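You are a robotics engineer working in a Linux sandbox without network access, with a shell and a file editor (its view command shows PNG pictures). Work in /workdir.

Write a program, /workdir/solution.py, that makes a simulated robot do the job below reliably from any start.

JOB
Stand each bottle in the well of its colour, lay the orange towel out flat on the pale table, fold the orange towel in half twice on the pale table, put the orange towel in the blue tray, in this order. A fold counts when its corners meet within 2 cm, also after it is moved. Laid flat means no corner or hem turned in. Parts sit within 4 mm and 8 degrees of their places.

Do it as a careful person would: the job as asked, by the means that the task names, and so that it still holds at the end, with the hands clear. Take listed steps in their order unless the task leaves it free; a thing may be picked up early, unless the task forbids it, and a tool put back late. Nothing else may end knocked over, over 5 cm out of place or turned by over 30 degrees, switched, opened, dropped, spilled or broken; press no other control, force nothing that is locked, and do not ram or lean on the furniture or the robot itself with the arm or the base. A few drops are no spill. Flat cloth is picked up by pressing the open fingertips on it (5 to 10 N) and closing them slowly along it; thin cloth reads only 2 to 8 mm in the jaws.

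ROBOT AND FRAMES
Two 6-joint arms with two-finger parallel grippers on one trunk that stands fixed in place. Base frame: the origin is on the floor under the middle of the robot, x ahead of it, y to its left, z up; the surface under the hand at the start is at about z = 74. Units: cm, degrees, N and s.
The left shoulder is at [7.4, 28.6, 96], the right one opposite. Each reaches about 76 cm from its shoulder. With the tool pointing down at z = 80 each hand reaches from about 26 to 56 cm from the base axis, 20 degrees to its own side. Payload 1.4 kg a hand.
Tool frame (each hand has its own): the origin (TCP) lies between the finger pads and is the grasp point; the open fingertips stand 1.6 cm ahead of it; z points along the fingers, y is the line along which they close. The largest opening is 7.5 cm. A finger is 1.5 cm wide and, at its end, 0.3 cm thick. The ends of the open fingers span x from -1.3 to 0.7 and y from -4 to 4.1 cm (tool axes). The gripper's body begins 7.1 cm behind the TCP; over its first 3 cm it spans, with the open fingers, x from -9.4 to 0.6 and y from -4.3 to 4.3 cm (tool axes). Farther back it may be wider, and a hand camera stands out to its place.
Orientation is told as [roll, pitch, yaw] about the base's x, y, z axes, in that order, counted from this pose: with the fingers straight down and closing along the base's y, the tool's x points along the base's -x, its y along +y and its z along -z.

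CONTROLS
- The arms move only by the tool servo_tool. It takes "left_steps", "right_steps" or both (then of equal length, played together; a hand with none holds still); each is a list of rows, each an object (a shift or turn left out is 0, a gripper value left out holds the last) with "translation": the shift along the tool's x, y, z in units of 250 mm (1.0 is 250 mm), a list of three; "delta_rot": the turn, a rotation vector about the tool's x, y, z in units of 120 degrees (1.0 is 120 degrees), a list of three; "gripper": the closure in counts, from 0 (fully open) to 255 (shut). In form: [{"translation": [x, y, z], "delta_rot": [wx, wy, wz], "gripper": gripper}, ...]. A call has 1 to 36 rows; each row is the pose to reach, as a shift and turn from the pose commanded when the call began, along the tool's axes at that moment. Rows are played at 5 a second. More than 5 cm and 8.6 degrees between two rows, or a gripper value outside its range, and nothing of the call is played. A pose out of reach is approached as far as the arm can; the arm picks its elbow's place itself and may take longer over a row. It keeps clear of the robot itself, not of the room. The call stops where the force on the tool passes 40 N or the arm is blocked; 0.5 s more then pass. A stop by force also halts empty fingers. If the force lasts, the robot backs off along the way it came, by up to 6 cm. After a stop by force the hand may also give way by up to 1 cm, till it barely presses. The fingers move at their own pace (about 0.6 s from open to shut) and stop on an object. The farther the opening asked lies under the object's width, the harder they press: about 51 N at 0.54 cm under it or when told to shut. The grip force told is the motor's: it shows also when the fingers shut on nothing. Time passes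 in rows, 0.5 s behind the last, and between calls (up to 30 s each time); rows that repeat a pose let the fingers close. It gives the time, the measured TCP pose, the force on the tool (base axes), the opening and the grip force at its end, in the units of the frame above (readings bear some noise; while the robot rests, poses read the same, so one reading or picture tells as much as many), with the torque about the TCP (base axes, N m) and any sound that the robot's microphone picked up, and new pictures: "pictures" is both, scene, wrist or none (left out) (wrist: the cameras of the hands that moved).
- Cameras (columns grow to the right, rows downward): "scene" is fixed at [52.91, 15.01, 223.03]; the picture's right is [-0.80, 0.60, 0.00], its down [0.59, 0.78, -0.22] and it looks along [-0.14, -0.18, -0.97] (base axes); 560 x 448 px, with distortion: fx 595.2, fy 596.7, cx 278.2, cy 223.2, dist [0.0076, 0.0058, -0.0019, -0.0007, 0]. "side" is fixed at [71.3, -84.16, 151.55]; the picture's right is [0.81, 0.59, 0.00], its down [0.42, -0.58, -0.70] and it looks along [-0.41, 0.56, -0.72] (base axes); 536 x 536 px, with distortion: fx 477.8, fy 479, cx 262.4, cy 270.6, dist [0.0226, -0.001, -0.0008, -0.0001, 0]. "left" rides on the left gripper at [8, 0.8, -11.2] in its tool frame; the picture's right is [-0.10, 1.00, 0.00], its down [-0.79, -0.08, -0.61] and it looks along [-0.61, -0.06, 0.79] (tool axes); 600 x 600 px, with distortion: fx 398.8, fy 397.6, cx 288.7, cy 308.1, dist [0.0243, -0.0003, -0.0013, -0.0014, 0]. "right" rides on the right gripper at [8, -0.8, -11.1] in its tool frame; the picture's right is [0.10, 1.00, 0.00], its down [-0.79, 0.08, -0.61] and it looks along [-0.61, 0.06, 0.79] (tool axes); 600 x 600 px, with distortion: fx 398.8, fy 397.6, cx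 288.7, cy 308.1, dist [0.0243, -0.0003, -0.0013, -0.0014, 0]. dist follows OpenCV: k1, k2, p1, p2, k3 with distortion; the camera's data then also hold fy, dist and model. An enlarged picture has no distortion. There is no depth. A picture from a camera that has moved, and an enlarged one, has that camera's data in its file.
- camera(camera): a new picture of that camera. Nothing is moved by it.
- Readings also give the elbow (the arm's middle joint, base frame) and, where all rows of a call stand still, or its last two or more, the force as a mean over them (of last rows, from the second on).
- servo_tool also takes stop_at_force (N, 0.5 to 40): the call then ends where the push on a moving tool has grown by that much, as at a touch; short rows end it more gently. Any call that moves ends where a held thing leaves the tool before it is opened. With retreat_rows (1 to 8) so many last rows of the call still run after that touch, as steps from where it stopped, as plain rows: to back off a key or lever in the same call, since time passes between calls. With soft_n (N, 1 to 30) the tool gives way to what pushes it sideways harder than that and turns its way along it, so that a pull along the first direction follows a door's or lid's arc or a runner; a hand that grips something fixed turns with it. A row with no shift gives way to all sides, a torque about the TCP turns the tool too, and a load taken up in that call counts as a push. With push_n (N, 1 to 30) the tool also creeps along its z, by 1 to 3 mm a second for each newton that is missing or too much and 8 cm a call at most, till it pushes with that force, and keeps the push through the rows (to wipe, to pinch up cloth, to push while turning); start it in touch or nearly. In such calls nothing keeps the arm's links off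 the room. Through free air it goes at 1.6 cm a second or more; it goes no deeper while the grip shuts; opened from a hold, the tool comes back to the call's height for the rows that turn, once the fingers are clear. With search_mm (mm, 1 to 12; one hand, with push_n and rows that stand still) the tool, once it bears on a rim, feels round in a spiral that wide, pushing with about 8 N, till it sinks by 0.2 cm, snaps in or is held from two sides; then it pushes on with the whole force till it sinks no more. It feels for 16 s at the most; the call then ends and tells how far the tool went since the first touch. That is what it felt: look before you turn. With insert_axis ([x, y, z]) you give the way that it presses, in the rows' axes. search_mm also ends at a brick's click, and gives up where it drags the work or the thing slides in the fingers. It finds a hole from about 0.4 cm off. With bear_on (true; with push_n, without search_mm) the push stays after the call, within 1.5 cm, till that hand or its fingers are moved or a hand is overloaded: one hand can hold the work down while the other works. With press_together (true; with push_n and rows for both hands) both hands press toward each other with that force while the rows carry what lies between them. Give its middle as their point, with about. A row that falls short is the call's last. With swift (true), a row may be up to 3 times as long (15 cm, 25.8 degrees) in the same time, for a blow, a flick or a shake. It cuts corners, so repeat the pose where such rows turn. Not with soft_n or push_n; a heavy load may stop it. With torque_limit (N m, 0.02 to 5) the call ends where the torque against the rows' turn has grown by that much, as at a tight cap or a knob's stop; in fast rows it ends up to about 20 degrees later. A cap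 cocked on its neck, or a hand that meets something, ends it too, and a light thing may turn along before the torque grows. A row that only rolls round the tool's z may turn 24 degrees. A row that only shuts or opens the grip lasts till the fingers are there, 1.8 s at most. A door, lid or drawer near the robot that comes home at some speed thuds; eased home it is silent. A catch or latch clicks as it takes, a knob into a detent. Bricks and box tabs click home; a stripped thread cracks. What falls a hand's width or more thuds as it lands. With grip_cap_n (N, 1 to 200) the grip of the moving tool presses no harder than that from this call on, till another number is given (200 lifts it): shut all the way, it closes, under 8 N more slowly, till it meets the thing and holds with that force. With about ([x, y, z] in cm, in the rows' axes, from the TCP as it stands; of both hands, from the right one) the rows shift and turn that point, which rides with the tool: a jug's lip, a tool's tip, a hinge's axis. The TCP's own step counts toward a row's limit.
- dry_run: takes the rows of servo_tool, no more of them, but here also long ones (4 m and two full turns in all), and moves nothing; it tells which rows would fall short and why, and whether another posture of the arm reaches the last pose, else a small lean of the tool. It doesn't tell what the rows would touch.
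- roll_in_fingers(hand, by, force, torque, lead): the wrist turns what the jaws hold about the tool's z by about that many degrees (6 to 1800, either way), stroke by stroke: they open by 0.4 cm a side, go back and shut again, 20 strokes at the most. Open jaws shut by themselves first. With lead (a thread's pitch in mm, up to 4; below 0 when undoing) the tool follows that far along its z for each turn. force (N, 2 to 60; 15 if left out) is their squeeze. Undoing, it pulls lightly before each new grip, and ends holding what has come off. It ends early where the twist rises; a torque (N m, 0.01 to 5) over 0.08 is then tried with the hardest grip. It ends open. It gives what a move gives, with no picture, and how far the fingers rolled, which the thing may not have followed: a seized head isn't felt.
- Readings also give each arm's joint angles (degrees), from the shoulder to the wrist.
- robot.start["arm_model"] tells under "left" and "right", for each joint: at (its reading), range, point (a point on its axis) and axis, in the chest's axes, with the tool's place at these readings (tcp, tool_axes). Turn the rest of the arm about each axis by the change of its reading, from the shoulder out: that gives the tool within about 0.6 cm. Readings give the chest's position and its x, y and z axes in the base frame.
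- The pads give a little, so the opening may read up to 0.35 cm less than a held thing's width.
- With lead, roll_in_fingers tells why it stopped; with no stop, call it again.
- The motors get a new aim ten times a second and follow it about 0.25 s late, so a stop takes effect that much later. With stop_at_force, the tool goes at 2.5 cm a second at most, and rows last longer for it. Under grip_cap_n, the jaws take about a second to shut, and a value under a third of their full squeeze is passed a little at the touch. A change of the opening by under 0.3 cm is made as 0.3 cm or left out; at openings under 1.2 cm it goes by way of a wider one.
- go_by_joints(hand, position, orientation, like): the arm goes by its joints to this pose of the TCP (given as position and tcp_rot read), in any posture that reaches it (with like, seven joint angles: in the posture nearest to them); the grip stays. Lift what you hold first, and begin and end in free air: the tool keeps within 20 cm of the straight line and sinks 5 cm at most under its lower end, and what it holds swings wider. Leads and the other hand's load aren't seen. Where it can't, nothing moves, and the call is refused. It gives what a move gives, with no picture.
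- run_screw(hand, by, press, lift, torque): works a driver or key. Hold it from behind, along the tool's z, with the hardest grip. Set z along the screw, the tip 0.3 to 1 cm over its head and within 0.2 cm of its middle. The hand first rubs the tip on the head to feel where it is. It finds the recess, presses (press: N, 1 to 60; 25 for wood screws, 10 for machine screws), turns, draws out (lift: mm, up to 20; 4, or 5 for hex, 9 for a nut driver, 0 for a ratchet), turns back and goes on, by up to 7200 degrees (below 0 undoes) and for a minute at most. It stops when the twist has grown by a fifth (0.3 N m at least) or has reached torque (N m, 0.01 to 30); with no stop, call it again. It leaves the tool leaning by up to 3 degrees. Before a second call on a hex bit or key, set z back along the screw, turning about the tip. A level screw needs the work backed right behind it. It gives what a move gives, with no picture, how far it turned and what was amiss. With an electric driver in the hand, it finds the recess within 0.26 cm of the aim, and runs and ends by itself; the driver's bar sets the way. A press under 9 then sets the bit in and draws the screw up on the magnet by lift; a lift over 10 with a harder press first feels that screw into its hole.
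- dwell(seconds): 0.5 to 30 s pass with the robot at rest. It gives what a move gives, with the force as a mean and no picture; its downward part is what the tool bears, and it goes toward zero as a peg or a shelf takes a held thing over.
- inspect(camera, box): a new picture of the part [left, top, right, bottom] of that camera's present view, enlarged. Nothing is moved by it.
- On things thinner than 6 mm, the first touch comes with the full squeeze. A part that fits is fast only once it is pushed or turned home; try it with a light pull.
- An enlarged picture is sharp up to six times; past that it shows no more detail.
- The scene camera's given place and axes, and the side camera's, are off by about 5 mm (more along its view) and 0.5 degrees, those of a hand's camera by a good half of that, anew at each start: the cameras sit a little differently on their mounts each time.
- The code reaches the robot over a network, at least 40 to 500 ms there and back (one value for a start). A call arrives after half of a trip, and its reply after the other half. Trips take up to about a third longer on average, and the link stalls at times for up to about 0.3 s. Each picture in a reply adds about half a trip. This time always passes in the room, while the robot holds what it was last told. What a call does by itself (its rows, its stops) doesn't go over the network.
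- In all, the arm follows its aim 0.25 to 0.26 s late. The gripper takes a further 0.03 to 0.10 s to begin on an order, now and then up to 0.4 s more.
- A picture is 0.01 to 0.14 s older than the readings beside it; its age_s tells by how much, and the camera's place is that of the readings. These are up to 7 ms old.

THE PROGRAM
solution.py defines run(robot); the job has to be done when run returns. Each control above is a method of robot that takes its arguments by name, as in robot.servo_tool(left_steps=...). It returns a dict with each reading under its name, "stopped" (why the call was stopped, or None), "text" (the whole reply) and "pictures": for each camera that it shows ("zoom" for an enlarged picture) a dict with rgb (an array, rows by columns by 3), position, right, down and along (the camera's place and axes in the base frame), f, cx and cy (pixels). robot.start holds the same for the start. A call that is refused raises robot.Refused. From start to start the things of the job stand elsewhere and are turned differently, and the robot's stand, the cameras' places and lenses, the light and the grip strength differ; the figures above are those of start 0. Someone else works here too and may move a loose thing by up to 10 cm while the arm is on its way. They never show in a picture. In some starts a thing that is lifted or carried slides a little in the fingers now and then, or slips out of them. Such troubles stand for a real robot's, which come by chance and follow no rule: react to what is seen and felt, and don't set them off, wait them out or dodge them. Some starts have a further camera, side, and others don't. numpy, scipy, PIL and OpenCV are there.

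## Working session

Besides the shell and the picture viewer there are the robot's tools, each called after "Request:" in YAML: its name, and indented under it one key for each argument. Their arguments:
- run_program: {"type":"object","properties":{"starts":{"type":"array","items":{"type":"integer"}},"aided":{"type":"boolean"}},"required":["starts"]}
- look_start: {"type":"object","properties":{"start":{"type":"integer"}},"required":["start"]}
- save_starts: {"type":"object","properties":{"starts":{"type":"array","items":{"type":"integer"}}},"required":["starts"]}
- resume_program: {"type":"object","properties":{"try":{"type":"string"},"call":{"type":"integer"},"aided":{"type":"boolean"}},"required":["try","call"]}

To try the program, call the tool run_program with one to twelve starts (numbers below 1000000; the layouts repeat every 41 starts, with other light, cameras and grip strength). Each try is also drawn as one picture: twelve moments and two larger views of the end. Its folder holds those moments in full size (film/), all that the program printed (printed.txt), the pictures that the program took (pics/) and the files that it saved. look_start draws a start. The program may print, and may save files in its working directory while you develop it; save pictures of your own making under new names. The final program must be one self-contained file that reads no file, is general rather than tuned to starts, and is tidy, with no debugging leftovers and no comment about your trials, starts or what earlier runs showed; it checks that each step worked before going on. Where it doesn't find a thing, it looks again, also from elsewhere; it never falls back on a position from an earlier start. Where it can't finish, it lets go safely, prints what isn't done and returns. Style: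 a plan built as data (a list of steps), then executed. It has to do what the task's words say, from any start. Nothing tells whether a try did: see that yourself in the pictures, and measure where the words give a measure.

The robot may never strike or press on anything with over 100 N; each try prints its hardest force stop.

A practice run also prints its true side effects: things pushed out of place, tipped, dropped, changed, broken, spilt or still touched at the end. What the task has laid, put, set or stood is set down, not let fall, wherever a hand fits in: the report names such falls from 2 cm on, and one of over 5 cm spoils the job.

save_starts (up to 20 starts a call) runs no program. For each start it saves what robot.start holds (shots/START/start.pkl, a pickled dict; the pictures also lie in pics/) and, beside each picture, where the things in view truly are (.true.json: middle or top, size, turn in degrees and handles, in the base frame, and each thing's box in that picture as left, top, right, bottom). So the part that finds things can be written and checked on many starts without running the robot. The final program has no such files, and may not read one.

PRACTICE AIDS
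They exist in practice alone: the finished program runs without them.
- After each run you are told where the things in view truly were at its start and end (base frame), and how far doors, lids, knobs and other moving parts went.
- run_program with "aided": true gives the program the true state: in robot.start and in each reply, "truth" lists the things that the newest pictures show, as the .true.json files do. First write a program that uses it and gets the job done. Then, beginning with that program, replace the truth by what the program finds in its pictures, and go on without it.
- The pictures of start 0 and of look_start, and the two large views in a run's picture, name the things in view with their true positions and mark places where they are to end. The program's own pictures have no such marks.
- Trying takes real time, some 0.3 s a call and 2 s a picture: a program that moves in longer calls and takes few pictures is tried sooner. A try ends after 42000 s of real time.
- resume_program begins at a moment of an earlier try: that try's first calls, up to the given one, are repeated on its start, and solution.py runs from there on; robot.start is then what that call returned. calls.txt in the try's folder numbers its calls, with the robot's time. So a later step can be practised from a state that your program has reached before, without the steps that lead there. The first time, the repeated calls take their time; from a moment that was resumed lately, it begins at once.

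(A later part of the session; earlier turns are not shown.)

View /workdir/viz/a.jpg

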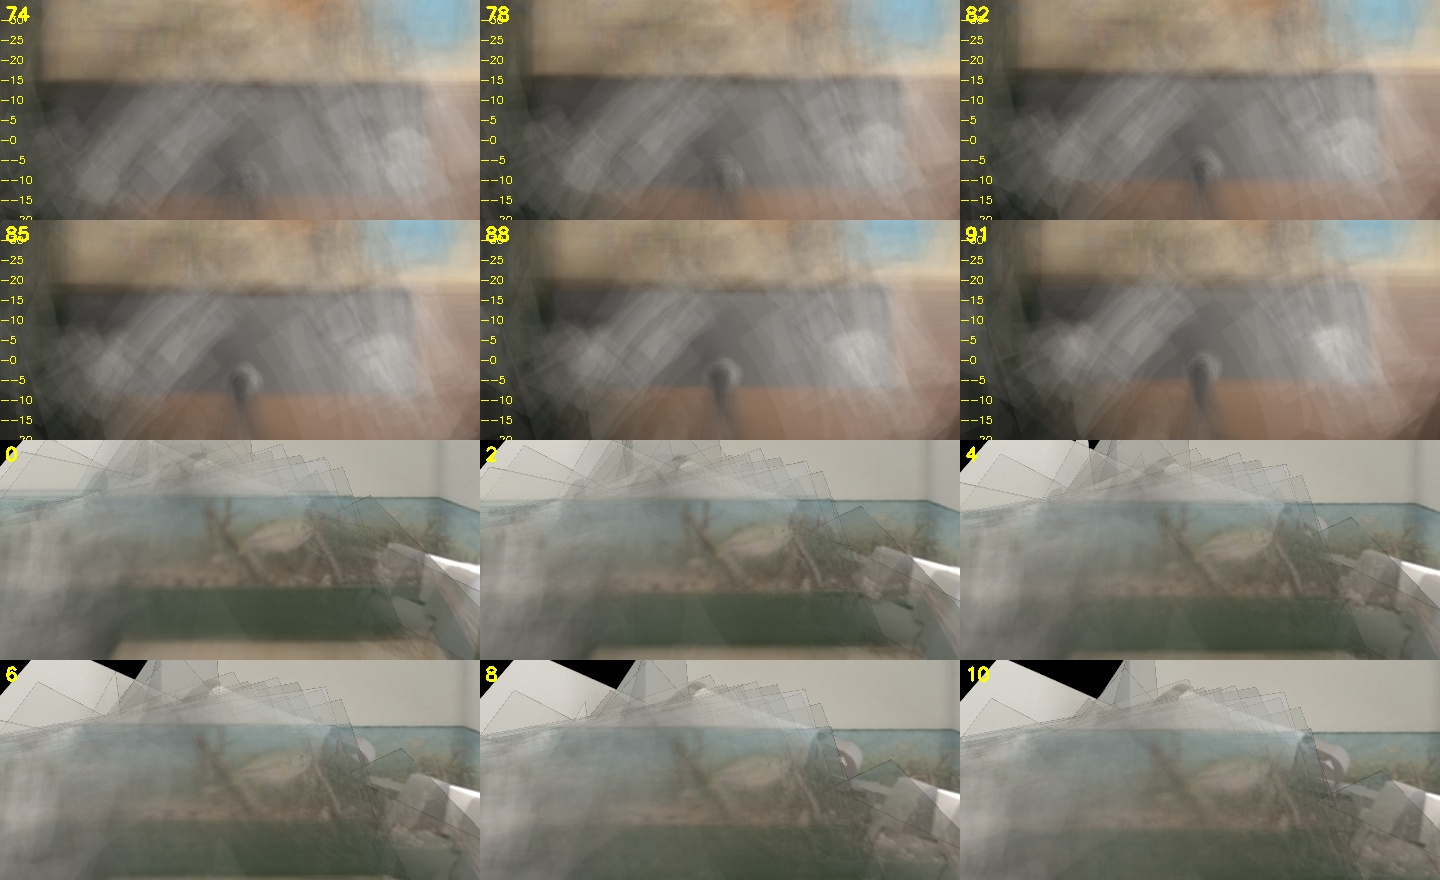

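```bash
cd /workdir
cat > src/p1_base.py <<'E'
"""Stand five bottles in their wells, then flatten, fold and put away a towel.

All lengths are in cm and all angles in degrees, in the robot's base frame.
The arms are first calibrated against the scene camera, using the grain of the table.
run() then builds the plan as a list of steps and carries it out, checking each step.
"""
import itertools
from collections import namedtuple

import cv2
import numpy as np
from scipy.optimize import least_squares, linear_sum_assignment
from scipy.spatial.transform import Rotation

TABLE_Z = 74.0
UP = np.array([0.0, 0.0, 1.0])
HANDS = {"left": 1, "right": -1}
FINGERS_DOWN = np.diag([-1.0, 1.0, -1.0])
FULL_OPENING = 7.5
FINGERTIP = np.array([-0.1, 0.0, 1.6])
WRIST = np.array([-4.4, 0.0, -16.63])
UPPER_ARM, FOREARM, FOREARM_BEND, WRIST_LINK = 26.4, 25.224, 13.76, 7.4
JOINT_RANGE = np.array([[-140, 140], [-88, 118], [20, 175], [-88, 88], [-88, 88], [-118, 118]])
PLATE_FRONT, PLATE_TOP, PLATE_BOTTOM, PLATE_HALF_WIDTH = 17.0, 85.0, 79.0, 42.5

Pose = namedtuple("Pose", "p R")


class Trouble(Exception):
    """An attempt did not go as planned."""


# ---------------------------------------------------------------- geometry

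def turn(axes, degrees):
    return Rotation.from_euler(axes, degrees, degrees=True).as_matrix()


def turn_by(vector):
    return Rotation.from_rotvec(vector, degrees=True).as_matrix()


def turn_vector(matrix):
    return Rotation.from_matrix(matrix).as_rotvec(degrees=True)


def norm(v):
    return np.linalg.norm(v, axis=-1)


def unit(v):
    return np.asarray(v, float) / np.maximum(norm(v), 1e-9)[..., None]


def heading(degrees):
    a = np.radians(degrees)
    return np.stack([np.cos(a), np.sin(a), 0 * a], -1)


def bearing(v):
    return np.degrees(np.arctan2(v[..., 1], v[..., 0]))


def wrapped(degrees):
    return (degrees + 180) % 360 - 180


def at_height(p, z):
    p = np.asarray(p, float)
    return np.stack([p[..., 0], p[..., 1], 0 * p[..., 0] + z], -1)


def attitude(yaw, lean=0.0, spin=0.0):
    """Tool axes: the fingers lean from straight down toward yaw, spun about themselves."""
    return turn("ZYZ", [yaw, -lean, spin]) @ FINGERS_DOWN


def tip_pose(tip, R):
    return Pose(np.asarray(tip, float) - R @ FINGERTIP, R)


def shifted(pose, by):
    return Pose(pose.p + by, pose.R)


def placed(pose, points):
    return pose.p + np.asarray(points, float) @ pose.R.T


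def local(pose, points):
    return (points - pose.p) @ pose.R


def circle(radius, z=0.0, count=24):
    return radius * heading(np.arange(count) * 360 / count) + z * UP


def rectangle(length, width):
    return np.array([[1, 1, 0], [-1, 1, 0], [-1, -1, 0], [1, -1, 0]]) * [length / 2, width / 2, 0]


def box_distance(points, half):
    over = np.abs(points) - half
    return norm(np.maximum(over, 0)) + np.minimum(over.max(-1), 0)


# ---------------------------------------------------------------- arm model

def shoulder(hand):
    return np.array([6.0, 30.0 * HANDS[hand], 96.0])


def skeleton(hand, q):
    """The elbow, the forearm's end, the wrist and the tool's pose at joint angles q."""
    pitch = q[..., 1] + q[..., 2] + q[..., 3] - 180
    out = heading(q[..., 0])

    def link(length, degrees):
        a = np.radians(degrees)[..., None]
        return length * (np.sin(a) * out + np.cos(a) * UP)

    elbow = shoulder(hand) + 2 * out + link(UPPER_ARM, q[..., 1])
    end = elbow + link(FOREARM, q[..., 1] + q[..., 2] - FOREARM_BEND)
    wrist = end - link(WRIST_LINK, pitch)
    R = (turn_by(q[..., :1] * UP) @ turn("YXZ", np.stack([pitch, q[..., 4], q[..., 5]], -1))
         @ FINGERS_DOWN)
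    return elbow, end, wrist, Pose(wrist - R @ WRIST, R)


def forward(hand, q):
    return skeleton(hand, np.asarray(q, float))[3]


def inverse(hand, pose):
    """Joint angles for a pose; one that is too far away gives a straight elbow."""
    w = pose.p + pose.R @ WRIST - shoulder(hand)
    swing = bearing(w)
    M = turn_by(-swing[..., None] * UP) @ pose.R @ FINGERS_DOWN
    pitch = np.arctan2(M[..., 0, 2], M[..., 2, 2])
    tilt = -np.arcsin(np.clip(M[..., 1, 2], -1, 1))
    roll = np.arctan2(M[..., 1, 0], M[..., 1, 1])
    r = norm(w[..., :2]) + WRIST_LINK * np.sin(pitch) - 2
    z = w[..., 2] + WRIST_LINK * np.cos(pitch)
    cosine = (r * r + z * z - UPPER_ARM ** 2 - FOREARM ** 2) / (2 * UPPER_ARM * FOREARM)
    bend = np.arccos(np.clip(cosine, -1, 1))
    lift = np.arctan2(r, z) - np.arctan2(FOREARM * np.sin(bend), UPPER_ARM + FOREARM * np.cos(bend))
    bend = bend + np.radians(FOREARM_BEND)
    return np.degrees(np.stack(
        [np.radians(swing), lift, bend, np.pi + pitch - lift - bend, tilt, roll], -1))


def joint_errors(q, errors):
    """True minus read joint angles: six zero offsets, and the sag of four joints."""
    lift, fore, pitch, tilt = np.radians(
        [q[..., 1], q[..., 1] + q[..., 2] - FOREARM_BEND, q[..., 1:4].sum(-1) - 180, q[..., 4]])
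    lever = np.sin(fore) - 0.35 * np.sin(pitch)
    load = np.stack([0 * lift, (np.sin(lift) + lever) / 2, lever, -np.sin(pitch),
                     -np.sin(tilt) * np.cos(pitch), 0 * lift], -1)
    return errors[:6] + load * np.r_[0, errors[6:10], 0]


# Six joint offsets, four sags, and the shift and turn of the hand camera on its mount.
USUAL_ERRORS = np.r_[np.zeros(6), 0, 0.45, 0.55, 0.13, np.zeros(6)]
ERROR_SPREAD = np.r_[1.2, 0.7, 0.9, 2, 2, 2, [0.25] * 4, [0.22] * 3, [0.25] * 3]


class Arm:
    """One arm: converts between true poses and those that its motors read and are told."""

    def __init__(self, hand, reading):
        self.hand = hand
        self.errors = USUAL_ERRORS
        self.take(reading)
        self.told = self.read
        view = View.of(reading["pictures"][hand])
        self.mount = Pose(local(self.read, view.pose.p), self.read.R.T @ view.pose.R)

    def take(self, reading):
        self.read = Pose(np.array(reading[self.hand + "_position"], float),
                         turn("xyz", reading[self.hand + "_tcp_rot"]) @ FINGERS_DOWN)
        self.opening = reading[self.hand + "_grip_width"]
        self.force = np.array(reading[self.hand + "_force"], float)

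    def truly(self, pose, errors=None):
        q = inverse(self.hand, pose)
        return forward(self.hand, q + joint_errors(q, self.errors if errors is None else errors))

    def joints_for(self, pose):
        q = inverse(self.hand, pose)
        return q - joint_errors(q, self.errors)

    def slack(self, pose):
        """Degrees left before the first joint comes to its end; below 0 is out of reach."""
        q = self.joints_for(pose)
        return np.minimum(q - JOINT_RANGE[:, 0], JOINT_RANGE[:, 1] - q).min(-1)

    def camera_pose(self, read, errors):
        tool = self.truly(read, errors)
        return Pose(tool.p + tool.R @ (self.mount.p + errors[10:13]),
                    tool.R @ turn_by(errors[13:16]) @ self.mount.R)

    @property
    def pose(self):
        return self.truly(self.read)

    @property
    def aim(self):
        return self.truly(self.told)

    @property
    def tip(self):
        return placed(self.pose, FINGERTIP)

    def between(self, a, b, fractions):
        """Poses on the way from a to b: straight where the joints allow it."""
        t = np.asarray(fractions)[:, None]
        line = a.p + t * (b.p - a.p)
        straight = Pose(line, a.R @ turn_by(t * turn_vector(a.R.T @ b.R)))
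        qa, qb = inverse(self.hand, a), inverse(self.hand, b)
        swung = forward(self.hand, qa + t * (qb - qa))
        least = min(0, self.slack(a), self.slack(b)) - 1
        for way in (straight, Pose(line, swung.R)):
            if self.slack(way).min() >= least:
                return way
        return swung


# ---------------------------------------------------------------- pictures

class Grid:
    """A level raster: its rows run along x and its columns along y."""

    def __init__(self, low, high, step):
        self.low, self.step = np.array(low[:2], float), step
        self.shape = tuple(np.ceil((np.array(high[:2]) - self.low) / step).astype(int))

    @classmethod
    def around(cls, centre, radius, step):
        return cls(np.asarray(centre) - radius, np.asarray(centre) + radius, step)

    def point(self, cells, z=TABLE_Z):
        return at_height(self.low + self.step * np.asarray(cells, float), z)

    def points(self, z=TABLE_Z):
        return self.point(np.moveaxis(np.indices(self.shape), 0, -1), z)

    def pixel(self, points):
        return ((np.asarray(points)[..., :2] - self.low) / self.step)[..., ::-1]


class View:
    """A picture freed of distortion, with the pose of its camera."""

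    def __init__(self, rgb, K, pose):
        self.rgb, self.K, self.pose = rgb, K, pose
        self.balance = np.ones(3)

    @classmethod
    def of(cls, picture):
        K = np.array([[picture["f"], 0, picture["cx"]],
                      [0, picture.get("fy", picture["f"]), picture["cy"]], [0, 0, 1]], float)
        rgb = np.ascontiguousarray(picture["rgb"], np.uint8)
        if picture.get("dist") is not None:
            rgb = cv2.undistort(rgb, K, np.array(picture["dist"], float))
        axes = np.array([picture[k] for k in ("right", "down", "along")], float).T
        return cls(rgb, K, Pose(np.array(picture["position"], float), axes))

    def pixel(self, points):
        seen = local(self.pose, np.asarray(points, float)) @ self.K.T
        return seen[..., :2] / np.maximum(seen[..., 2:], 1e-3)

    def point(self, pixels, z):
        ray = at_height(pixels, 1) @ np.linalg.inv(self.K).T @ self.pose.R.T
        return self.pose.p + ray * (z - self.pose.p[2]) / np.minimum(ray[..., 2:], -1e-3)

    def shows(self, points, border=0):
        px = self.pixel(points)
        return np.all((px >= border) & (px < np.array(self.rgb.shape[1::-1]) - 1 - border), -1)

    def from_above(self, image, grid, z=TABLE_Z):
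        """The image, as it falls on a grid at height z."""
        H = self.K @ self.pose.R.T @ np.c_[[0, grid.step, 0], [grid.step, 0, 0],
                                           grid.point([0, 0], z) - self.pose.p]
        flat = cv2.warpPerspective(image, H, grid.shape[::-1],
                                   flags=cv2.INTER_LINEAR | cv2.WARP_INVERSE_MAP)
        rows, columns = np.ogrid[:grid.shape[0], :grid.shape[1]]
        flat[H[2, 0] * columns + H[2, 1] * rows + H[2, 2] < 1] = 0
        return flat


def sample(image, pixels):
    pixels = np.asarray(pixels, np.float32)
    flat = pixels.reshape(-1, pixels.shape[-2] if pixels.ndim > 1 else 1, 2)
    values = cv2.remap(np.asarray(image, np.float32), flat, None, cv2.INTER_LINEAR)
    return values.reshape(pixels.shape[:-1] + image.shape[2:])


def blurred(image, sigma):
    return cv2.GaussianBlur(np.asarray(image, np.float32), (0, 0), sigma)


def morph(mask, operation, radius):
    disc = cv2.getStructuringElement(cv2.MORPH_ELLIPSE, (2 * radius + 1,) * 2)
    return cv2.morphologyEx(mask.astype(np.uint8), operation, disc) > 0


def hull_mask(shape, pixels):
    mask = np.zeros(shape[:2], np.uint8)
    corners = np.round(np.clip(pixels, -9000, 9000)).astype(np.int32).reshape(-1, 2)
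    return cv2.fillConvexPoly(mask, cv2.convexHull(corners), 1) > 0


def patches(mask, least=1):
    """The connected parts of a mask with at least so many pixels, the largest first."""
    count, labels, stats, _ = cv2.connectedComponentsWithStats(mask.astype(np.uint8))
    areas = stats[:, cv2.CC_STAT_AREA]
    return [labels == k for k in 1 + np.argsort(-areas[1:count])[:12] if areas[k] >= least]


# ---------------------------------------------------------------- the robot

class Rig:
    """The robot's controls in terms of true poses and calibrated views."""

    def __init__(self, robot):
        self.robot = robot
        self.arms = {hand: Arm(hand, robot.start) for hand in HANDS}
        self.scene = View.of(robot.start["pictures"]["scene"])
        self.balance = {camera: np.ones(3) for camera in ("scene", *HANDS)}

    def call(self, control, **arguments):
        try:
            reply = getattr(self.robot, control)(**arguments)
        except self.robot.Refused as refusal:
            raise Trouble(f"{control} was refused: {refusal}") from None
        for arm in self.arms.values():
            if arm.hand + "_position" in reply:
                arm.take(reply)
        return reply

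    def look(self, points):
        """An enlarged scene picture that takes in these points."""
        px = self.scene.pixel(points)
        size = np.array(self.scene.rgb.shape[1::-1])
        span = size * np.clip((np.ptp(px, axis=0) / size).max(), 1 / 6, 1)
        corner = np.clip((px.min(0) + px.max(0) - span) / 2, 0, size - span)
        if span[0] > 0.9 * size[0]:
            picture = self.call("camera", camera="scene")["pictures"]["scene"]
        else:
            box = [int(v) for v in (*corner, *(corner + span))]
            picture = self.call("inspect", camera="scene", box=box)["pictures"]["zoom"]
        view = View.of(picture)
        view.pose, view.balance = self.scene.pose, self.balance["scene"]
        dbg_view(self, view, "scene")  #dbg
        return view

    def look_around(self, centre, radius):
        return self.look(centre + circle(radius))

    def hand_view(self, hand):
        view = View.of(self.call("camera", camera=hand)["pictures"][hand])
        arm = self.arms[hand]
        view.pose, view.balance = arm.camera_pose(arm.read, arm.errors), self.balance[hand]
        dbg_view(self, view, hand)  #dbg
        return view

    def commands(self, ways, speed):
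        """For each hand, the poses to tell it row by row so that it passes its waypoints."""
        rows = {hand: [] for hand in ways}
        now = {hand: self.arms[hand].aim for hand in ways}

        def told(hand, goal, count):
            arm = self.arms[hand]
            way = arm.between(now[hand], goal, np.linspace(0, 1, count + 1))
            return forward(hand, arm.joints_for(way))

        def excess(leg):
            angles = norm(turn_vector(leg.R[:-1].transpose(0, 2, 1) @ leg.R[1:]))
            return max(norm(np.diff(leg.p, axis=0)).max() / min(speed / 5, 4.8), angles.max() / 8.3)

        for goals in zip(*ways.values()):
            count = 12
            for attempt in range(6):
                legs = [told(hand, goal, count) for hand, goal in zip(ways, goals)]
                worst = max(map(excess, legs))
                if attempt and worst <= 1:
                    break
                count = max(1, int(np.ceil(count * worst)))
            for hand, goal, leg in zip(ways, goals, legs):
                rows[hand] += [Pose(p, R) for p, R in zip(leg.p[1:], leg.R[1:])]
                now[hand] = goal
        return rows

    def steps(self, hand, poses, openings=None):
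        origin = self.arms[hand].told
        steps = [{"translation": (local(origin, pose.p) / 25).tolist(),
                  "delta_rot": (turn_vector(origin.R.T @ pose.R) / 120).tolist()} for pose in poses]
        for step, opening in zip(steps, [] if openings is None else openings):
            step["gripper"] = int(round(255 * np.clip(1 - opening / FULL_OPENING, 0, 1)))
        return steps

    def move(self, ways, speed=23.0, opening=None, rest=0, **options):
        """Lead hands through their waypoints together; gives the reason if that was stopped.

        opening is one width for all rows, or a list of widths for the first rows.
        """
        rows = self.commands(ways, speed)
        count = max(len(next(iter(rows.values()))), np.size(opening)) + rest
        rows = {hand: poses + poses[-1:] * (count - len(poses)) for hand, poses in rows.items()}
        if opening is not None:
            opening = np.pad(np.atleast_1d(opening), (0, count), "edge")
        for first in range(0, count, 36):
            part = slice(first, first + 36)
            widths = None if opening is None else opening[part]
            steps = {hand + "_steps": self.steps(hand, rows[hand][part], widths) for hand in rows}
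            reply = self.call("servo_tool", **steps, **options)
            for hand in rows:
                arm, goal = self.arms[hand], rows[hand][part][-1]
                missed = (norm(arm.read.p - goal.p) > 0.45
                          or norm(turn_vector(goal.R.T @ arm.read.R)) > 1.5)
                dbg_move(self, hand, goal, reply, options)  #dbg
                if reply["stopped"] and "stop_at_force" in options or "push_n" in options:
                    arm.told = Pose(arm.read.p, goal.R)
                else:
                    arm.told = arm.read if reply["stopped"] or missed else goal
            if reply["stopped"]:
                return reply["stopped"]
        return None

    def travel(self, ways, **options):
        """A move that has to run to its end."""
        stopped = self.move(ways, **options)
        if stopped:
            raise Trouble(stopped)

    def go(self, hand, *poses, **options):
        self.travel({hand: poses}, **options)

    def set_jaws(self, hands, opening, **options):
        return self.move({hand: [self.arms[hand].aim] for hand in hands}, opening=opening,
                         **options)

    def allows(self, hand, poses):
        """Whether the robot's own check finds these poses in reach, one after the other."""
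        arm = self.arms[hand]
        steps = self.steps(hand, [forward(hand, arm.joints_for(pose)) for pose in poses])
        try:
            text = self.call("dry_run", **{hand + "_steps": steps})["text"]
        except Trouble:
            return False
        dbg("dry run", poses[-1].p, text)  #dbg
        return "fall short" not in text


# ---------------------------------------------------------------- keeping out of the picture

# Joint angles that hold an arm over the robot's own plate, or folded back behind it.
RESTING = {
    "left": [(-60, -3, 103, 70, 0, 0), (-85, -3, 103, 70, 0, 0), (-10, -55, 135, -60, 0, 0)],
    "right": [(-50, -3, 103, 70, 0, 0), (-90, -3, 103, 70, 0, 0), (-115, -3, 103, 70, 0, 0)],
}


def hidden_share(rig, hand, q, points):
    """The share of the points that an arm at these joint angles hides from the scene camera."""
    elbow, end, wrist, tool = skeleton(hand, np.asarray(q, float))
    chain = [shoulder(hand), elbow, end, wrist, placed(tool, [-4, 0, -6]), tool.p,
             placed(tool, [6, 0, -12])]
    body = np.vstack([np.linspace(a, b, 6) for a, b in zip(chain, chain[1:])]) - rig.scene.pose.p
    rays = unit(points - rig.scene.pose.p)
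    return np.mean(norm(np.cross(rays[:, None], body)).min(1) < 7.5)


def clear_view(rig, points, hands=tuple(HANDS)):
    """Rest those arms that hide any of these points. The hands have to be raised."""
    ways = {}
    for hand in hands:
        now = inverse(hand, rig.arms[hand].aim)
        best = min([now] + RESTING[hand],
                   key=lambda q: hidden_share(rig, hand, q, points) + 1e-4 * np.abs(now - q).max())
        if best is not now:
            ways[hand] = [forward(hand, q) for q in np.linspace(now, best, 4)[1:]]
    if ways:
        rig.travel(ways)


# ---------------------------------------------------------------- calibration

GRAIN_GRID = Grid((16, -45), (88, 55), 0.125)
WOOD = np.array([170.0, 140.0, 98.0])
# Reach from the shoulder, swing toward the middle, height, lean and spin of the hands.
CALIBRATION_STATIONS = [(29, 30, 94, -5, 55), (45, 20, 92, -8, 45), (57, 15, 95, 35, -10),
                        (42, 18, 92, 15, -65), (31, 15, 96, 10, -20)]


def wood_grain(view, reach=300.0):
    """The bare table in a view from above: its grain, where that shows, and its colour."""
    flat = view.from_above(view.rgb, GRAIN_GRID).astype(np.float32)
    soft = blurred(flat, 1.5) + 1
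    red, yellow = np.log(soft[..., 0] / soft[..., 1]), np.log(soft[..., 1] / soft[..., 2])
    bare = (soft[..., 1] > 25) & (red > 0.03) & (red < 0.5) & (yellow > 0.12) & (yellow < 0.85)
    bare &= hull_mask(bare.shape, GRAIN_GRID.pixel(view.pose.p + circle(reach)))
    if bare.sum() < 100:
        return 0 * red, bare, None
    bare &= (abs(red - np.median(red[bare])) < 0.1) & (abs(yellow - np.median(yellow[bare])) < 0.2)
    colour = np.median(soft[bare], axis=0)
    bare = morph(bare, cv2.MORPH_ERODE, 3)

    def mean(image, sigma):
        return blurred(image * bare, sigma) / (blurred(bare, sigma) + 1e-4)

    light = np.log(flat.mean(2) + 5)
    grain = mean(light, 0.9) - mean(light, 3)
    return bare * grain / np.sqrt(mean(grain ** 2, 5) + 1e-5), bare, colour


def match_grain(chart, view, search):
    """Pairs of table points: where the view puts a patch of grain, and where the chart has it."""
    half = 20
    grain, bare, _ = wood_grain(view, 1.5 * (view.pose.p[2] - TABLE_Z))
    usable = cv2.blur((bare & (chart != 0)).astype(np.float32), (2 * half + 1,) * 2) > 0.75
    wide = half + search
    pairs = []
    for i, j in itertools.product(*(range(wide, n - wide, 24) for n in chart.shape)):
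        if not usable[i, j]:
            continue
        score = cv2.matchTemplate(chart[i - wide:i + wide + 1, j - wide:j + wide + 1],
                                  grain[i - half:i + half + 1, j - half:j + half + 1],
                                  cv2.TM_CCOEFF_NORMED)
        a, b = np.unravel_index(score.argmax(), score.shape)
        if score[a, b] > 0.4 and min(a, b) > 0 and max(a, b) < 2 * search:
            fine = [0.5 * (s[0] - s[2]) / (s[0] - 2 * s[1] + s[2] - 1e-9)
                    for s in (score[a - 1:a + 2, b], score[a, b - 1:b + 2])]
            pairs.append([(i, j), (i + a - search + fine[0], j + b - search + fine[1])])
    return GRAIN_GRID.point(np.reshape(pairs, (-1, 2, 2)))


def locate_camera(chart, view):
    """The pose at which a hand camera's view fits the chart of the grain, or None."""
    view = View(view.rgb, view.K, view.pose)
    for search, tolerance, share in ((40, 0.3, 0.0), (10, 0.15, 0.3), (4, 0.15, 0.55)):
        pairs = match_grain(chart, view, search)
        if len(pairs) < 10:
            return None
        H, agree = cv2.findHomography(pairs[:, 0, :2], pairs[:, 1, :2], cv2.RANSAC, tolerance)
        if H is None or agree.sum() < max(8 + 20 * share, share * len(pairs)):
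            return None
        pairs = pairs[agree[:, 0] > 0]

        def misfit(change):
            rays = (pairs[:, 0] - view.pose.p) @ turn_by(change[3:]).T
            eye = view.pose.p + change[:3]
            miss = eye + rays * (TABLE_Z - eye[2]) / rays[:, 2:] - pairs[:, 1]
            return np.r_[miss[:, :2].ravel() / 0.04, change / [1, 1, 1, 3, 3, 3]]

        change = least_squares(misfit, np.zeros(6), loss="soft_l1").x
        view.pose = Pose(view.pose.p + change[:3], turn_by(change[3:]) @ view.pose.R)
    return view.pose


def recharted(pose, change):
    """A pose after the chart is shifted, turned and scaled (in per cent) on the table."""
    middle, R = np.array([45.0, 0.0, TABLE_Z]), turn("z", change[2])
    return Pose(middle + (pose.p - middle) @ R.T * (1 + change[3] / 100) + at_height(change, 0),
                R @ pose.R)


def fit_errors(rig, sightings):
    """Set the arms' errors from (read tool pose, seen camera pose) pairs; gives the chart's."""
    stacked = {hand: [Pose(*map(np.array, zip(*poses))) for poses in zip(*pairs)]
               for hand, pairs in sightings.items() if pairs}

    def misfit(values):
        terms = [values[:4] / [1.4, 1.4, 0.6, 0.6]]
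        for (hand, arm), errors in zip(rig.arms.items(), values[4:].reshape(2, -1)):
            terms.append((errors - USUAL_ERRORS) / ERROR_SPREAD)
            if hand in stacked:
                model = arm.camera_pose(stacked[hand][0], errors)
                seen = recharted(stacked[hand][1], values[:4])
                miss = np.c_[(seen.p - model.p) / 0.1,
                             turn_vector(seen.R @ model.R.transpose(0, 2, 1)) / 0.22]
                terms.append((miss / (1 + (norm(miss)[:, None] / 6) ** 2) ** 0.3).ravel())
        return np.concatenate(terms)

    values = np.concatenate([np.zeros(4)] + [arm.errors for arm in rig.arms.values()])
    values = least_squares(misfit, values, max_nfev=15).x
    for arm, errors in zip(rig.arms.values(), values[4:].reshape(2, -1)):
        arm.errors = errors
    dbg("calibration", [len(s) for s in sightings.values()], values[:4], "cost", np.sum(misfit(values) ** 2))  #dbg
    return values[:4]


def chart_table(rig):
    """The grain of the table as the scene camera sees it."""
    tiles = [wood_grain(rig.look_around(np.array([x, y, TABLE_Z]), 24))
             for x, y in itertools.product((38, 66), (-15, 22))]
    colours = [colour for _, _, colour in tiles if colour is not None]
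    if not colours:
        raise Trouble("the table is not in the picture")
    rig.balance["scene"] = WOOD / np.mean(colours, axis=0)
    cover = np.maximum(sum(bare.astype(int) for _, bare, _ in tiles), 1)
    return (sum(grain for grain, _, _ in tiles) / cover).astype(np.float32)


def calibrate(rig):
    """Find how the arms and the cameras truly lie, and the cameras' colour casts."""
    rig.travel({hand: [Pose(np.clip(arm.aim.p, [0, -30, 96], [60, 30, 130]), arm.aim.R)]
                for hand, arm in rig.arms.items()})
    clear_view(rig, Grid((26, -30), (70, 35), 6).points().reshape(-1, 3))
    chart = chart_table(rig)
    sightings, colours = {hand: [] for hand in HANDS}, {hand: [] for hand in HANDS}
    change = np.zeros(4)
    for visit, (reach, swing, z, lean, spin) in enumerate(2 * CALIBRATION_STATIONS):
        again = visit >= len(CALIBRATION_STATIONS)
        if again and min(map(len, sightings.values())) >= 4:
            break
        rig.travel({hand: [Pose(at_height(shoulder(hand) + (reach + 2 * again)
                                          * heading(-side * swing), z),
                                attitude(-side * swing, lean, side * spin))]
                    for hand, side in HANDS.items()}, opening=0.0, rest=1)
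        for hand, arm in rig.arms.items():
            view = rig.hand_view(hand)
            view.pose = recharted(view.pose, -change)
            seen = locate_camera(chart, view)
            if seen is not None and norm(turn_vector(seen.R @ view.pose.R.T)) < 12:
                sightings[hand].append((arm.read, seen))
                colours[hand].append(wood_grain(view, 45)[2])
        change = fit_errors(rig, sightings)
    if min(map(len, sightings.values())) < 2:
        raise Trouble("the hand cameras could not be matched to the scene camera")
    rig.scene.pose = recharted(rig.scene.pose, change)
    for hand in HANDS:
        rig.balance[hand] = WOOD / np.median(colours[hand], axis=0)


E
cat > src/dbg.py <<'E'

# ---- development only
import pickle, traceback, sys, time
np.set_printoptions(precision=2, suppress=True, linewidth=220)
_LOG = open('log.txt', 'w', buffering=1)
_S = dict(n=0, t=0, truth={}, views=0, last=None)
def _f(x): return round(float(x), 2) if isinstance(x, (float, np.floating)) else x
def dbg(*a): print('[%d %.0fs]' % (_S['n'], _S['t']), *map(_f, a), file=_LOG)
def dbg_move(rig, hand, goal, reply, options):
    arm = rig.arms[hand]
    dbg('   mv', hand[0], 'tip', arm.tip, 'err', arm.read.p - goal.p, norm(turn_vector(goal.R.T @ arm.read.R)), 'F', arm.force, 'w', arm.opening, options or '', reply['stopped'] or '',
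        [l for l in reply['text'].split('\n') if not l.startswith(('left_', 'right_', 'chest', 'time', 'left joints', 'right joints', 'stopped in'))] or '')
def dbg_view(rig, view, name):
    _S['views'] += 1
    view.id = _S['n']
    with open('views.pkl', 'ab') as f:
        pickle.dump(dict(n=_S['n'], name=name, jpg=cv2.imencode('.jpg', view.rgb, [1, 97, cv2.IMWRITE_JPEG_SAMPLING_FACTOR, cv2.IMWRITE_JPEG_SAMPLING_FACTOR_444])[1], K=view.K, pose=tuple(view.pose), balance=view.balance, truth=dict(_S['truth']),
                         tools={h: tuple(a.pose) for h, a in rig.arms.items()}, openings={h: a.opening for h, a in rig.arms.items()}), f)
def dbg_img(name, rgb): cv2.imwrite('d%03d_%s.jpg' % (_S['n'], name), np.ascontiguousarray(rgb[..., ::-1]))
def truth(name): return _S['truth'].get(name)
def _take_truth(reply):
    for t in reply.get('truth') or []: _S['truth'][t['name']] = t
_call = Rig.call
def _logged(self, control, **k):
    _S['n'] += 1
    reply = _call(self, control, **k)
    _S['t'] = reply.get('time', _S['t']); _S['last'] = reply
    _take_truth(reply)
    return reply
Rig.call = _logged
def save_cal(rig):
    pickle.dump(dict(errors={h: a.errors for h, a in rig.arms.items()}, scene=tuple(rig.scene.pose), balance=rig.balance), open('cal.pkl', 'wb'))
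E
cat > dev/build.py <<'E'
import sys,glob,re
src=''.join(open(f).read() for f in sorted(glob.glob('/workdir/src/p[0-9]*.py')))
if sys.argv[1:]==['final']:
    src=''.join(l for l in src.splitlines(True) if not l.rstrip().endswith('#dbg')).rstrip()+'\n'
else:
    open('/workdir/dev/sol.py','w').write(src+'\ndef dbg(*a):\n    if VERBOSE: print(*a)\nVERBOSE=False\ndef dbg_img(*a): pass\ndef dbg_view(*a): pass\ndef dbg_move(*a): pass\ndef truth(n): return None\ndef save_cal(r): pass\nnp.set_printoptions(precision=2,suppress=True,linewidth=200)\n')
    src+=open('/workdir/src/dbg.py').read()
    for t in sys.argv[1:]: src+=open(f'/workdir/src/{t}.py').read()
compile(src,'solution.py','exec')
open('/workdir/solution.py','w').write(src);print(len(src.splitlines()),'lines')
E
cat > src/t1.py <<'E'
def corners(rig):
    v=rig.look(np.array([[18,-42,74],[70,-42,74],[70,15,74],[18,15,74.]]))
    c=np.array(truth('orange towel')['own_corners']);dbg('corners',c.tolist(),truth('orange towel')['lies_open']);return c
def side(rig): rig.call('camera',camera='side')
def best_R(rig,hand,tips,yaw,sym=True,leans=range(0,91,5)):
    tips=np.atleast_2d(tips);az=bearing(tips[0]-shoulder(hand))
    for lean in leans:
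        sp=wrapped(yaw-az)
        if sym and abs(sp)>90: sp=wrapped(sp+180)
        R=attitude(az,lean,sp)
        if min(rig.arms[hand].slack(tip_pose(t,R)) for t in tips)>5: return R
    raise Trouble('no reach %s %s'%(hand,tips))
def pinch(rig,T,opening=4.0):
    R={h:best_R(rig,h,[at_height(p,74),at_height(p,86)],y) for h,(p,y) in T.items()}
    rig.travel({h:[tip_pose(at_height(p,88),R[h]),tip_pose(at_height(p,76),R[h])] for h,(p,y) in T.items()},opening=opening)
    for h,(p,y) in T.items():
        rig.move({h:[tip_pose(at_height(p,72.5),R[h])]},speed=2.5,stop_at_force=6)
    for h in T: rig.set_jaws([h],list(np.linspace(opening,0,7)),push_n=5)
    for h in T: rig.hand_view(h)
def high(rig,h,tip,leans=range(0,91,5)):
    tip=np.array(tip,float)
    return tip_pose(tip,best_R(rig,h,tip,bearing(tip-shoulder(h)),leans=leans))
def run(robot):
    rig=Rig(robot);_take_truth(robot.start)
    t=time.process_time();calibrate(rig);dbg('cpu',time.process_time()-t);save_cal(rig)
    area=Grid((19,-60),(65,48),5).points().reshape(-1,3)
    clear_view(rig,area)
    rig.look(area);rig.look_around(np.array([35,25,76.]),27)
    rig.look_around(np.array(truth('small project board')['centre'])-[2,0,0],21)
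    c=corners(rig);m=np.array(truth('orange towel')['centre'])
    yc=(truth('small project board')['centre'][1]-13+truth('towel tray')['top'][1]+15)/2
    try:
        d=unit(at_height(m-c[3],0))
        pinch(rig,{'right':(c[3]+2*d,bearing(d))})
        a=rig.arms['right']
        rig.go('right',shifted(a.aim,12*UP),high(rig,'right',(50,yc,135)),rest=5);c=corners(rig);side(rig)
        rig.go('right',high(rig,'right',(47,yc,127)),high(rig,'right',(30,yc-14,108)),speed=12);c=corners(rig);side(rig)
        d=unit(at_height(a.tip-c[1],0))
        pinch(rig,{'left':(c[1]+2*d,bearing(d))})
        l=rig.arms['left']
        rig.go('left',shifted(l.aim,12*UP))
        def both(x,z,y1,y2): return {'left':[high(rig,'left',(x,y1,z))],'right':[high(rig,'right',(x,y2,z))]}
        rig.travel(both(46,104,yc+19,yc-30),rest=3);c=corners(rig);side(rig)
        rig.travel(both(45,99,yc+19,yc-30),speed=10)
        rig.travel(both(27,82,yc+19,yc-30),speed=10);c=corners(rig);side(rig)
        rig.go('right',shifted(a.aim,-3*UP));rig.set_jaws(['right'],5.);rig.go('right',shifted(a.aim,12*UP));c=corners(rig);side(rig)
        d=unit(at_height(np.array(truth('orange towel')['centre'])-c[0],0))
        pinch(rig,{'right':(c[0]+2*d,bearing(d))})
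        rig.travel({h:[Pose(at_height(x.aim.p,95),x.aim.R)] for h,x in rig.arms.items()})
        rig.travel(both(38,125,yc+13.5,yc-13.5),rest=3);c=corners(rig);side(rig)
        rig.travel(both(62,122,yc+13.5,yc-13.5),speed=12,rest=3)
        rig.travel(both(62,116,yc+13.5,yc-13.5),speed=12)
        W=[both(x,z,yc+13.5,yc-13.5) for x,z in ((48,103),(35,89),(22,76))]
        rig.travel({h:[w[h][0] for w in W] for h in HANDS},speed=12);c=corners(rig);side(rig)
        rig.set_jaws(HANDS,4.);rig.travel({h:[shifted(x.aim,15*UP)] for h,x in rig.arms.items()})
        clear_view(rig,area);c=corners(rig);side(rig)
    except Trouble as e: print('trouble',e)
E
python3 dev/build.py t1
```

```text
724 lines
```

Request:
run_program:
  starts: [1,3,7,18,22,27]
  aided: true

```text
start 1: the program ran to its end; ended at 109 s after 71 calls; force stops 0; side effects: none; picture: runs/006_start1/film.png
truly, at the start (base frame, cm): white bottle holder middle [42.2, 18.8, 76.3], turned 99.0 degrees; green treatment bottle middle [22.5, 14.3, 75.4], turned -95.0 degrees; blue treatment bottle middle [33.1, 31.7, 78.9], turned -95.0 degrees; yellow treatment bottle middle [32.4, 14.5, 78.9], turned 77.0 degrees; purple treatment bottle middle [23.4, 23.0, 75.4], turned -79.0 degrees; red treatment bottle middle [32.7, 26.5, 78.9], turned -95.0 degrees; orange towel middle [45.4, -12.2, 76.6], its own corners [[54.3, -11.2, 74.3], [49.4, -0.2, 74.3], [42.5, 0.2, 75.2], [36.4, -21.6, 74.3]], 23% lying open; pale table top [55.0, -29.2, 74.0], turned 90.0 degrees; towel tray top [41.8, -51.8, 74.4], turned -81.0 degrees; small project board middle [37.7, 20.8, 74.4], turned -95.0 degrees
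truly, at the end (base frame, cm): white bottle holder middle [42.2, 18.8, 76.3], turned 99.0 degrees; green treatment bottle middle [22.5, 14.3, 75.4], turned -95.0 degrees; blue treatment bottle middle [33.1, 31.7, 78.9], turned -95.0 degrees; yellow treatment bottle middle [32.4, 14.5, 78.9], turned 77.0 degrees; purple treatment bottle middle [23.4, 23.0, 75.4], turned -79.0 degrees; red treatment bottle middle [32.7, 26.5, 78.9], turned -95.0 degrees; orange towel middle [48.4, -26.4, 74.9], its own corners [[20.9, -27.9, 75.5], [44.3, -29.0, 74.3], [66.0, -20.9, 74.3], [56.6, -27.0, 74.3]], 52% lying open; pale table top [55.0, -29.2, 74.0], turned 90.0 degrees; towel tray top [41.8, -51.8, 74.4], turned -81.0 degrees; small project board middle [37.7, 20.8, 74.4], turned -95.0 degrees; blue tray middle [41.8, -51.8, 75.7], turned -81.0 degrees

start 3: the program ran to its end; ended at 96 s after 71 calls; force stops 0; side effects: drip towel is still touched; picture: runs/006_start3/film.png
truly, at the start (base frame, cm): white bottle holder middle [40.6, 24.0, 76.3], turned -78.0 degrees; green treatment bottle middle [36.4, 7.2, 78.9], turned 128.0 degrees; blue treatment bottle middle [28.3, 33.6, 75.4], turned -8.0 degrees; yellow treatment bottle middle [28.9, 14.8, 78.9], turned 100.0 degrees; purple treatment bottle middle [42.7, 7.7, 78.9], turned 132.0 degrees; red treatment bottle middle [30.5, 21.4, 78.9], turned -98.0 degrees; orange towel middle [38.9, -24.3, 76.2], its own corners [[48.3, -25.7, 74.3], [42.6, -15.4, 74.3], [36.8, -11.0, 74.3], [25.9, -32.5, 74.5]], 29% lying open; pale table top [55.0, -34.3, 74.0], turned 90.0 degrees; towel tray top [47.6, -54.4, 74.4], turned -116.0 degrees; small project board middle [35.2, 15.5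, 74.4], turned -98.0 degrees; blue tray middle [47.6, -54.4, 75.7], turned -116.0 degrees
truly, at the end (base frame, cm): white bottle holder middle [40.6, 24.0, 76.3], turned -78.0 degrees; green treatment bottle middle [36.4, 7.2, 78.9], turned 128.0 degrees; blue treatment bottle middle [28.3, 33.6, 75.4], turned -8.0 degrees; yellow treatment bottle middle [28.9, 14.8, 78.9], turned 100.0 degrees; purple treatment bottle middle [42.7, 7.7, 78.9], turned 132.0 degrees; red treatment bottle middle [30.5, 21.4, 78.9], turned -98.0 degrees; orange towel middle [30.8, -32.0, 76.8], its own corners [[35.9, -31.3, 75.3], [42.5, -24.1, 77.3], [44.0, -36.5, 74.7], [34.6, -39.8, 78.1]], 24% lying open; pale table top [55.0, -34.3, 74.0], turned 90.0 degrees; towel tray top [47.3, -45.5, 74.4], turned -124.0 degrees; small project board middle [35.2, 15.5, 74.4], turned -98.0 degrees; blue tray middle [47.3, -45.5, 75.7], turned -124.0 degrees

start 7: the program ran to its end; ended at 84 s after 56 calls; force stops 0; side effects: drip towel is still touched; picture: runs/006_start7/film.png
truly, at the start (base frame, cm): white bottle holder middle [42.7, 35.1, 76.3], turned -106.0 degrees; green treatment bottle middle [45.7, 15.0, 78.9], turned -13.0 degrees; blue treatment bottle middle [23.2, 35.1, 75.4], turned -89.0 degrees; yellow treatment bottle middle [23.2, 19.1, 75.4], turned 93.0 degrees; purple treatment bottle middle [34.3, 10.3, 78.9], turned -41.0 degrees; red treatment bottle middle [32.0, 28.0, 78.9], turned -87.0 degrees; orange towel middle [42.6, -12.8, 76.1], its own corners [[52.1, -14.5, 74.3], [46.8, -3.7, 74.3], [40.5, 0.1, 76.6], [30.2, -21.7, 74.5]], 30% lying open; pale table top [55.0, -29.2, 74.0], turned 90.0 degrees; towel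 tray top [38.4, -48.6, 74.4], turned -89.0 degrees; small project board middle [37.8, 23.1, 74.4], turned -87.0 degrees; blue tray middle [38.4, -48.6, 75.7], turned -89.0 degrees
truly, at the end (base frame, cm): white bottle holder middle [42.7, 35.1, 76.3], turned -106.0 degrees; blue treatment bottle middle [23.2, 35.1, 75.4], turned -89.0 degrees; yellow treatment bottle middle [23.2, 19.1, 75.4], turned 93.0 degrees; purple treatment bottle middle [26.9, 11.3, 75.8], turned -108.0 degrees; red treatment bottle middle [32.0, 28.0, 78.9], turned -87.0 degrees; orange towel middle [38.4, 7.2, 77.5], its own corners [[42.3, 10.8, 75.4], [27.9, 4.0, 74.3], [47.0, 7.4, 74.3], [56.4, 3.4, 74.7]], 31% lying open; pale table top [55.0, -29.2, 74.0], turned 90.0 degrees; towel tray top [38.4, -48.6, 74.4], turned -89.0 degrees; small project board middle [37.8, 23.1, 74.4], turned -87.0 degrees; blue tray middle [38.4, -48.6, 75.7], turned -89.0 degrees
trouble servo_tool was refused: row 1 steps farther than a row can; nothing moved

start 18: the program crashed; ended at 10 s after 7 calls; force stops 0; side effects: none; picture: runs/006_start18/film.png
truly, at the start (base frame, cm): white bottle holder middle [35.8, 23.0, 76.3], turned 87.0 degrees; green treatment bottle middle [19.3, 13.7, 75.4], turned 92.0 degrees; blue treatment bottle middle [22.1, 35.2, 75.4], turned 6.0 degrees; yellow treatment bottle middle [27.0, 4.9, 78.9], turned -140.0 degrees; purple treatment bottle middle [26.7, 24.6, 78.9], turned 30.0 degrees; red treatment bottle middle [28.4, 10.5, 78.9], turned 60.0 degrees; orange towel middle [40.0, -17.4, 76.2], its own corners [[49.5, -16.5, 74.3], [41.9, -6.8, 74.3], [33.6, -4.4, 74.3], [30.3, -27.2, 74.4]], 31% lying open; pale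 table top [50.0, -34.2, 74.0], turned 90.0 degrees; towel tray top [40.9, -53.8, 74.4], turned -99.0 degrees; small project board middle [32.7, 17.7, 74.4], turned -88.0 degrees; blue tray middle [40.9, -53.8, 75.7], turned -99.0 degrees
truly, at the end (base frame, cm): white bottle holder middle [35.8, 23.0, 76.3], turned 87.0 degrees; green treatment bottle middle [19.3, 13.7, 75.4], turned 92.0 degrees; blue treatment bottle middle [22.1, 35.2, 75.4], turned 6.0 degrees; yellow treatment bottle middle [27.0, 4.9, 78.9], turned -140.0 degrees; purple treatment bottle middle [26.7, 24.6, 78.9], turned 30.0 degrees; red treatment bottle middle [28.4, 10.5, 78.9], turned 60.0 degrees; orange towel middle [40.0, -17.4, 76.2], its own corners [[49.5, -16.5, 74.3], [41.9, -6.8, 74.3], [33.6, -4.4, 74.3], [30.3, -27.2, 74.4]], 31% lying open; pale table top [50.0, -34.2, 74.0], turned 90.0 degrees; towel tray top [40.9, -53.8, 74.4], turned -99.0 degrees; blue tray middle [40.9, -53.8, 75.7], turned -99.0 degrees
Traceback (most recent call last):
  File "solution.py", line 692, in run
    t=time.process_time();calibrate(rig);dbg('cpu',time.process_time()-t);save_cal(rig)
                          ~~~~~~~~~^^^^^
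  File "solution.py", line 617, in calibrate
    rig.travel({hand: [Pose(at_height(shoulder(hand) + (reach + 2 * again)
    ~~~~~~~~~~^^^^^^^^^^^^^^^^^^^^^^^^^^^^^^^^^^^^^^^^^^^^^^^^^^^^^^^^^^^^
  File "solution.py", line 434, in travel
    raise Trouble(stopped)
<run_path>.Trouble: stopped in row 3 (left hand): the arm was blocked (forearm on something outside); the commanded pose is now the measured one

start 22: the program ran to its end; ended at 125 s after 71 calls; force stops 0; side effects: none; picture: runs/006_start22/film.png
truly, at the start (base frame, cm): white bottle holder middle [39.7, 33.8, 76.3], turned 101.0 degrees; green treatment bottle middle [32.6, 8.0, 78.9], turned -40.0 degrees; blue treatment bottle middle [30.3, 32.9, 78.9], turned 127.0 degrees; yellow treatment bottle middle [30.7, 22.9, 78.9], turned 11.0 degrees; purple treatment bottle middle [42.0, 14.0, 78.9], turned -60.0 degrees; red treatment bottle middle [23.6, 14.7, 75.4], turned 90.0 degrees; orange towel middle [42.7, -13.0, 76.3], its own corners [[52.0, -13.4, 74.3], [46.7, -2.8, 74.3], [36.7, -0.6, 77.9], [33.2, -24.0, 74.3]], 27% lying open; pale table top [55.0, -29.2, 74.0], turned 90.0 degrees; towel tray top [44.6, -51.5, 74.4], turned -110.0 degrees; small project board middle [37.1, 20.6, 74.4], turned -90.0 degrees; blue tray middle [44.6, -51.5, 75.7], turned -110.0 degrees
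truly, at the end (base frame, cm): white bottle holder middle [39.7, 33.8, 76.3], turned 101.0 degrees; green treatment bottle middle [32.6, 8.0, 78.9], turned -40.0 degrees; blue treatment bottle middle [30.3, 32.9, 78.9], turned 127.0 degrees; yellow treatment bottle middle [30.7, 22.9, 78.9], turned 11.0 degrees; purple treatment bottle middle [42.0, 14.0, 78.9], turned -60.0 degrees; red treatment bottle middle [23.6, 14.7, 75.4], turned 90.0 degrees; orange towel middle [39.9, -14.9, 74.4], its own corners [[23.4, -28.7, 77.4], [22.5, -1.4, 77.5], [62.2, -0.1, 74.3], [61.9, -30.0, 74.3]], 92% lying open; pale table top [55.0, -29.2, 74.0], turned 90.0 degrees; towel tray top [44.6, -51.5, 74.4], turned -110.0 degrees; small project board middle [37.1, 20.6, 74.4], turned -90.0 degrees; blue tray middle [44.6, -51.5, 75.7], turned -110.0 degrees

start 27: the program ran to its end; ended at 125 s after 71 calls; force stops 0; side effects: none; picture: runs/006_start27/film.png
truly, at the start (base frame, cm): white bottle holder middle [44.4, 26.0, 76.3], turned -80.0 degrees; green treatment bottle middle [29.1, 31.2, 78.9], turned 153.0 degrees; blue treatment bottle middle [33.4, 50.6, 75.4], turned 0.0 degrees; yellow treatment bottle middle [31.9, 25.5, 78.9], turned 109.0 degrees; purple treatment bottle middle [23.8, 46.1, 75.4], turned 82.0 degrees; red treatment bottle middle [36.5, 35.4, 78.9], turned -89.0 degrees; orange towel middle [41.8, -8.2, 76.1], its own corners [[51.3, -9.9, 74.3], [45.9, 0.8, 74.3], [40.3, 4.2, 76.9], [29.7, -17.6, 74.4]], 29% lying open; pale table top [55.0, -19.2, 74.0], turned 90.0 degrees; towel tray top [37.2, -36.5, 74.4], turned -114.0 degrees; small project board middle [37.5, 32.0, 74.4], turned -90.0 degrees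; blue tray middle [37.2, -36.5, 75.7], turned -114.0 degrees
truly, at the end (base frame, cm): white bottle holder middle [44.4, 26.0, 76.3], turned -80.0 degrees; green treatment bottle middle [29.1, 31.2, 78.9], turned 153.0 degrees; blue treatment bottle middle [33.4, 50.6, 75.4], turned 0.0 degrees; yellow treatment bottle middle [31.9, 25.5, 78.9], turned 109.0 degrees; purple treatment bottle middle [23.8, 46.1, 75.4], turned 82.0 degrees; red treatment bottle middle [36.5, 35.4, 78.9], turned -89.0 degrees; orange towel middle [33.4, -16.8, 75.9], its own corners [[51.5, -15.3, 74.3], [42.2, -8.2, 74.3], [34.9, -15.7, 75.4], [34.5, -15.5, 74.3]], 28% lying open; pale table top [55.0, -19.2, 74.0], turned 90.0 degrees; towel tray top [37.1, -36.8, 74.4], turned -114.0 degrees; blue tray middle [37.1, -36.8, 75.7], turned -114.0 degrees
```

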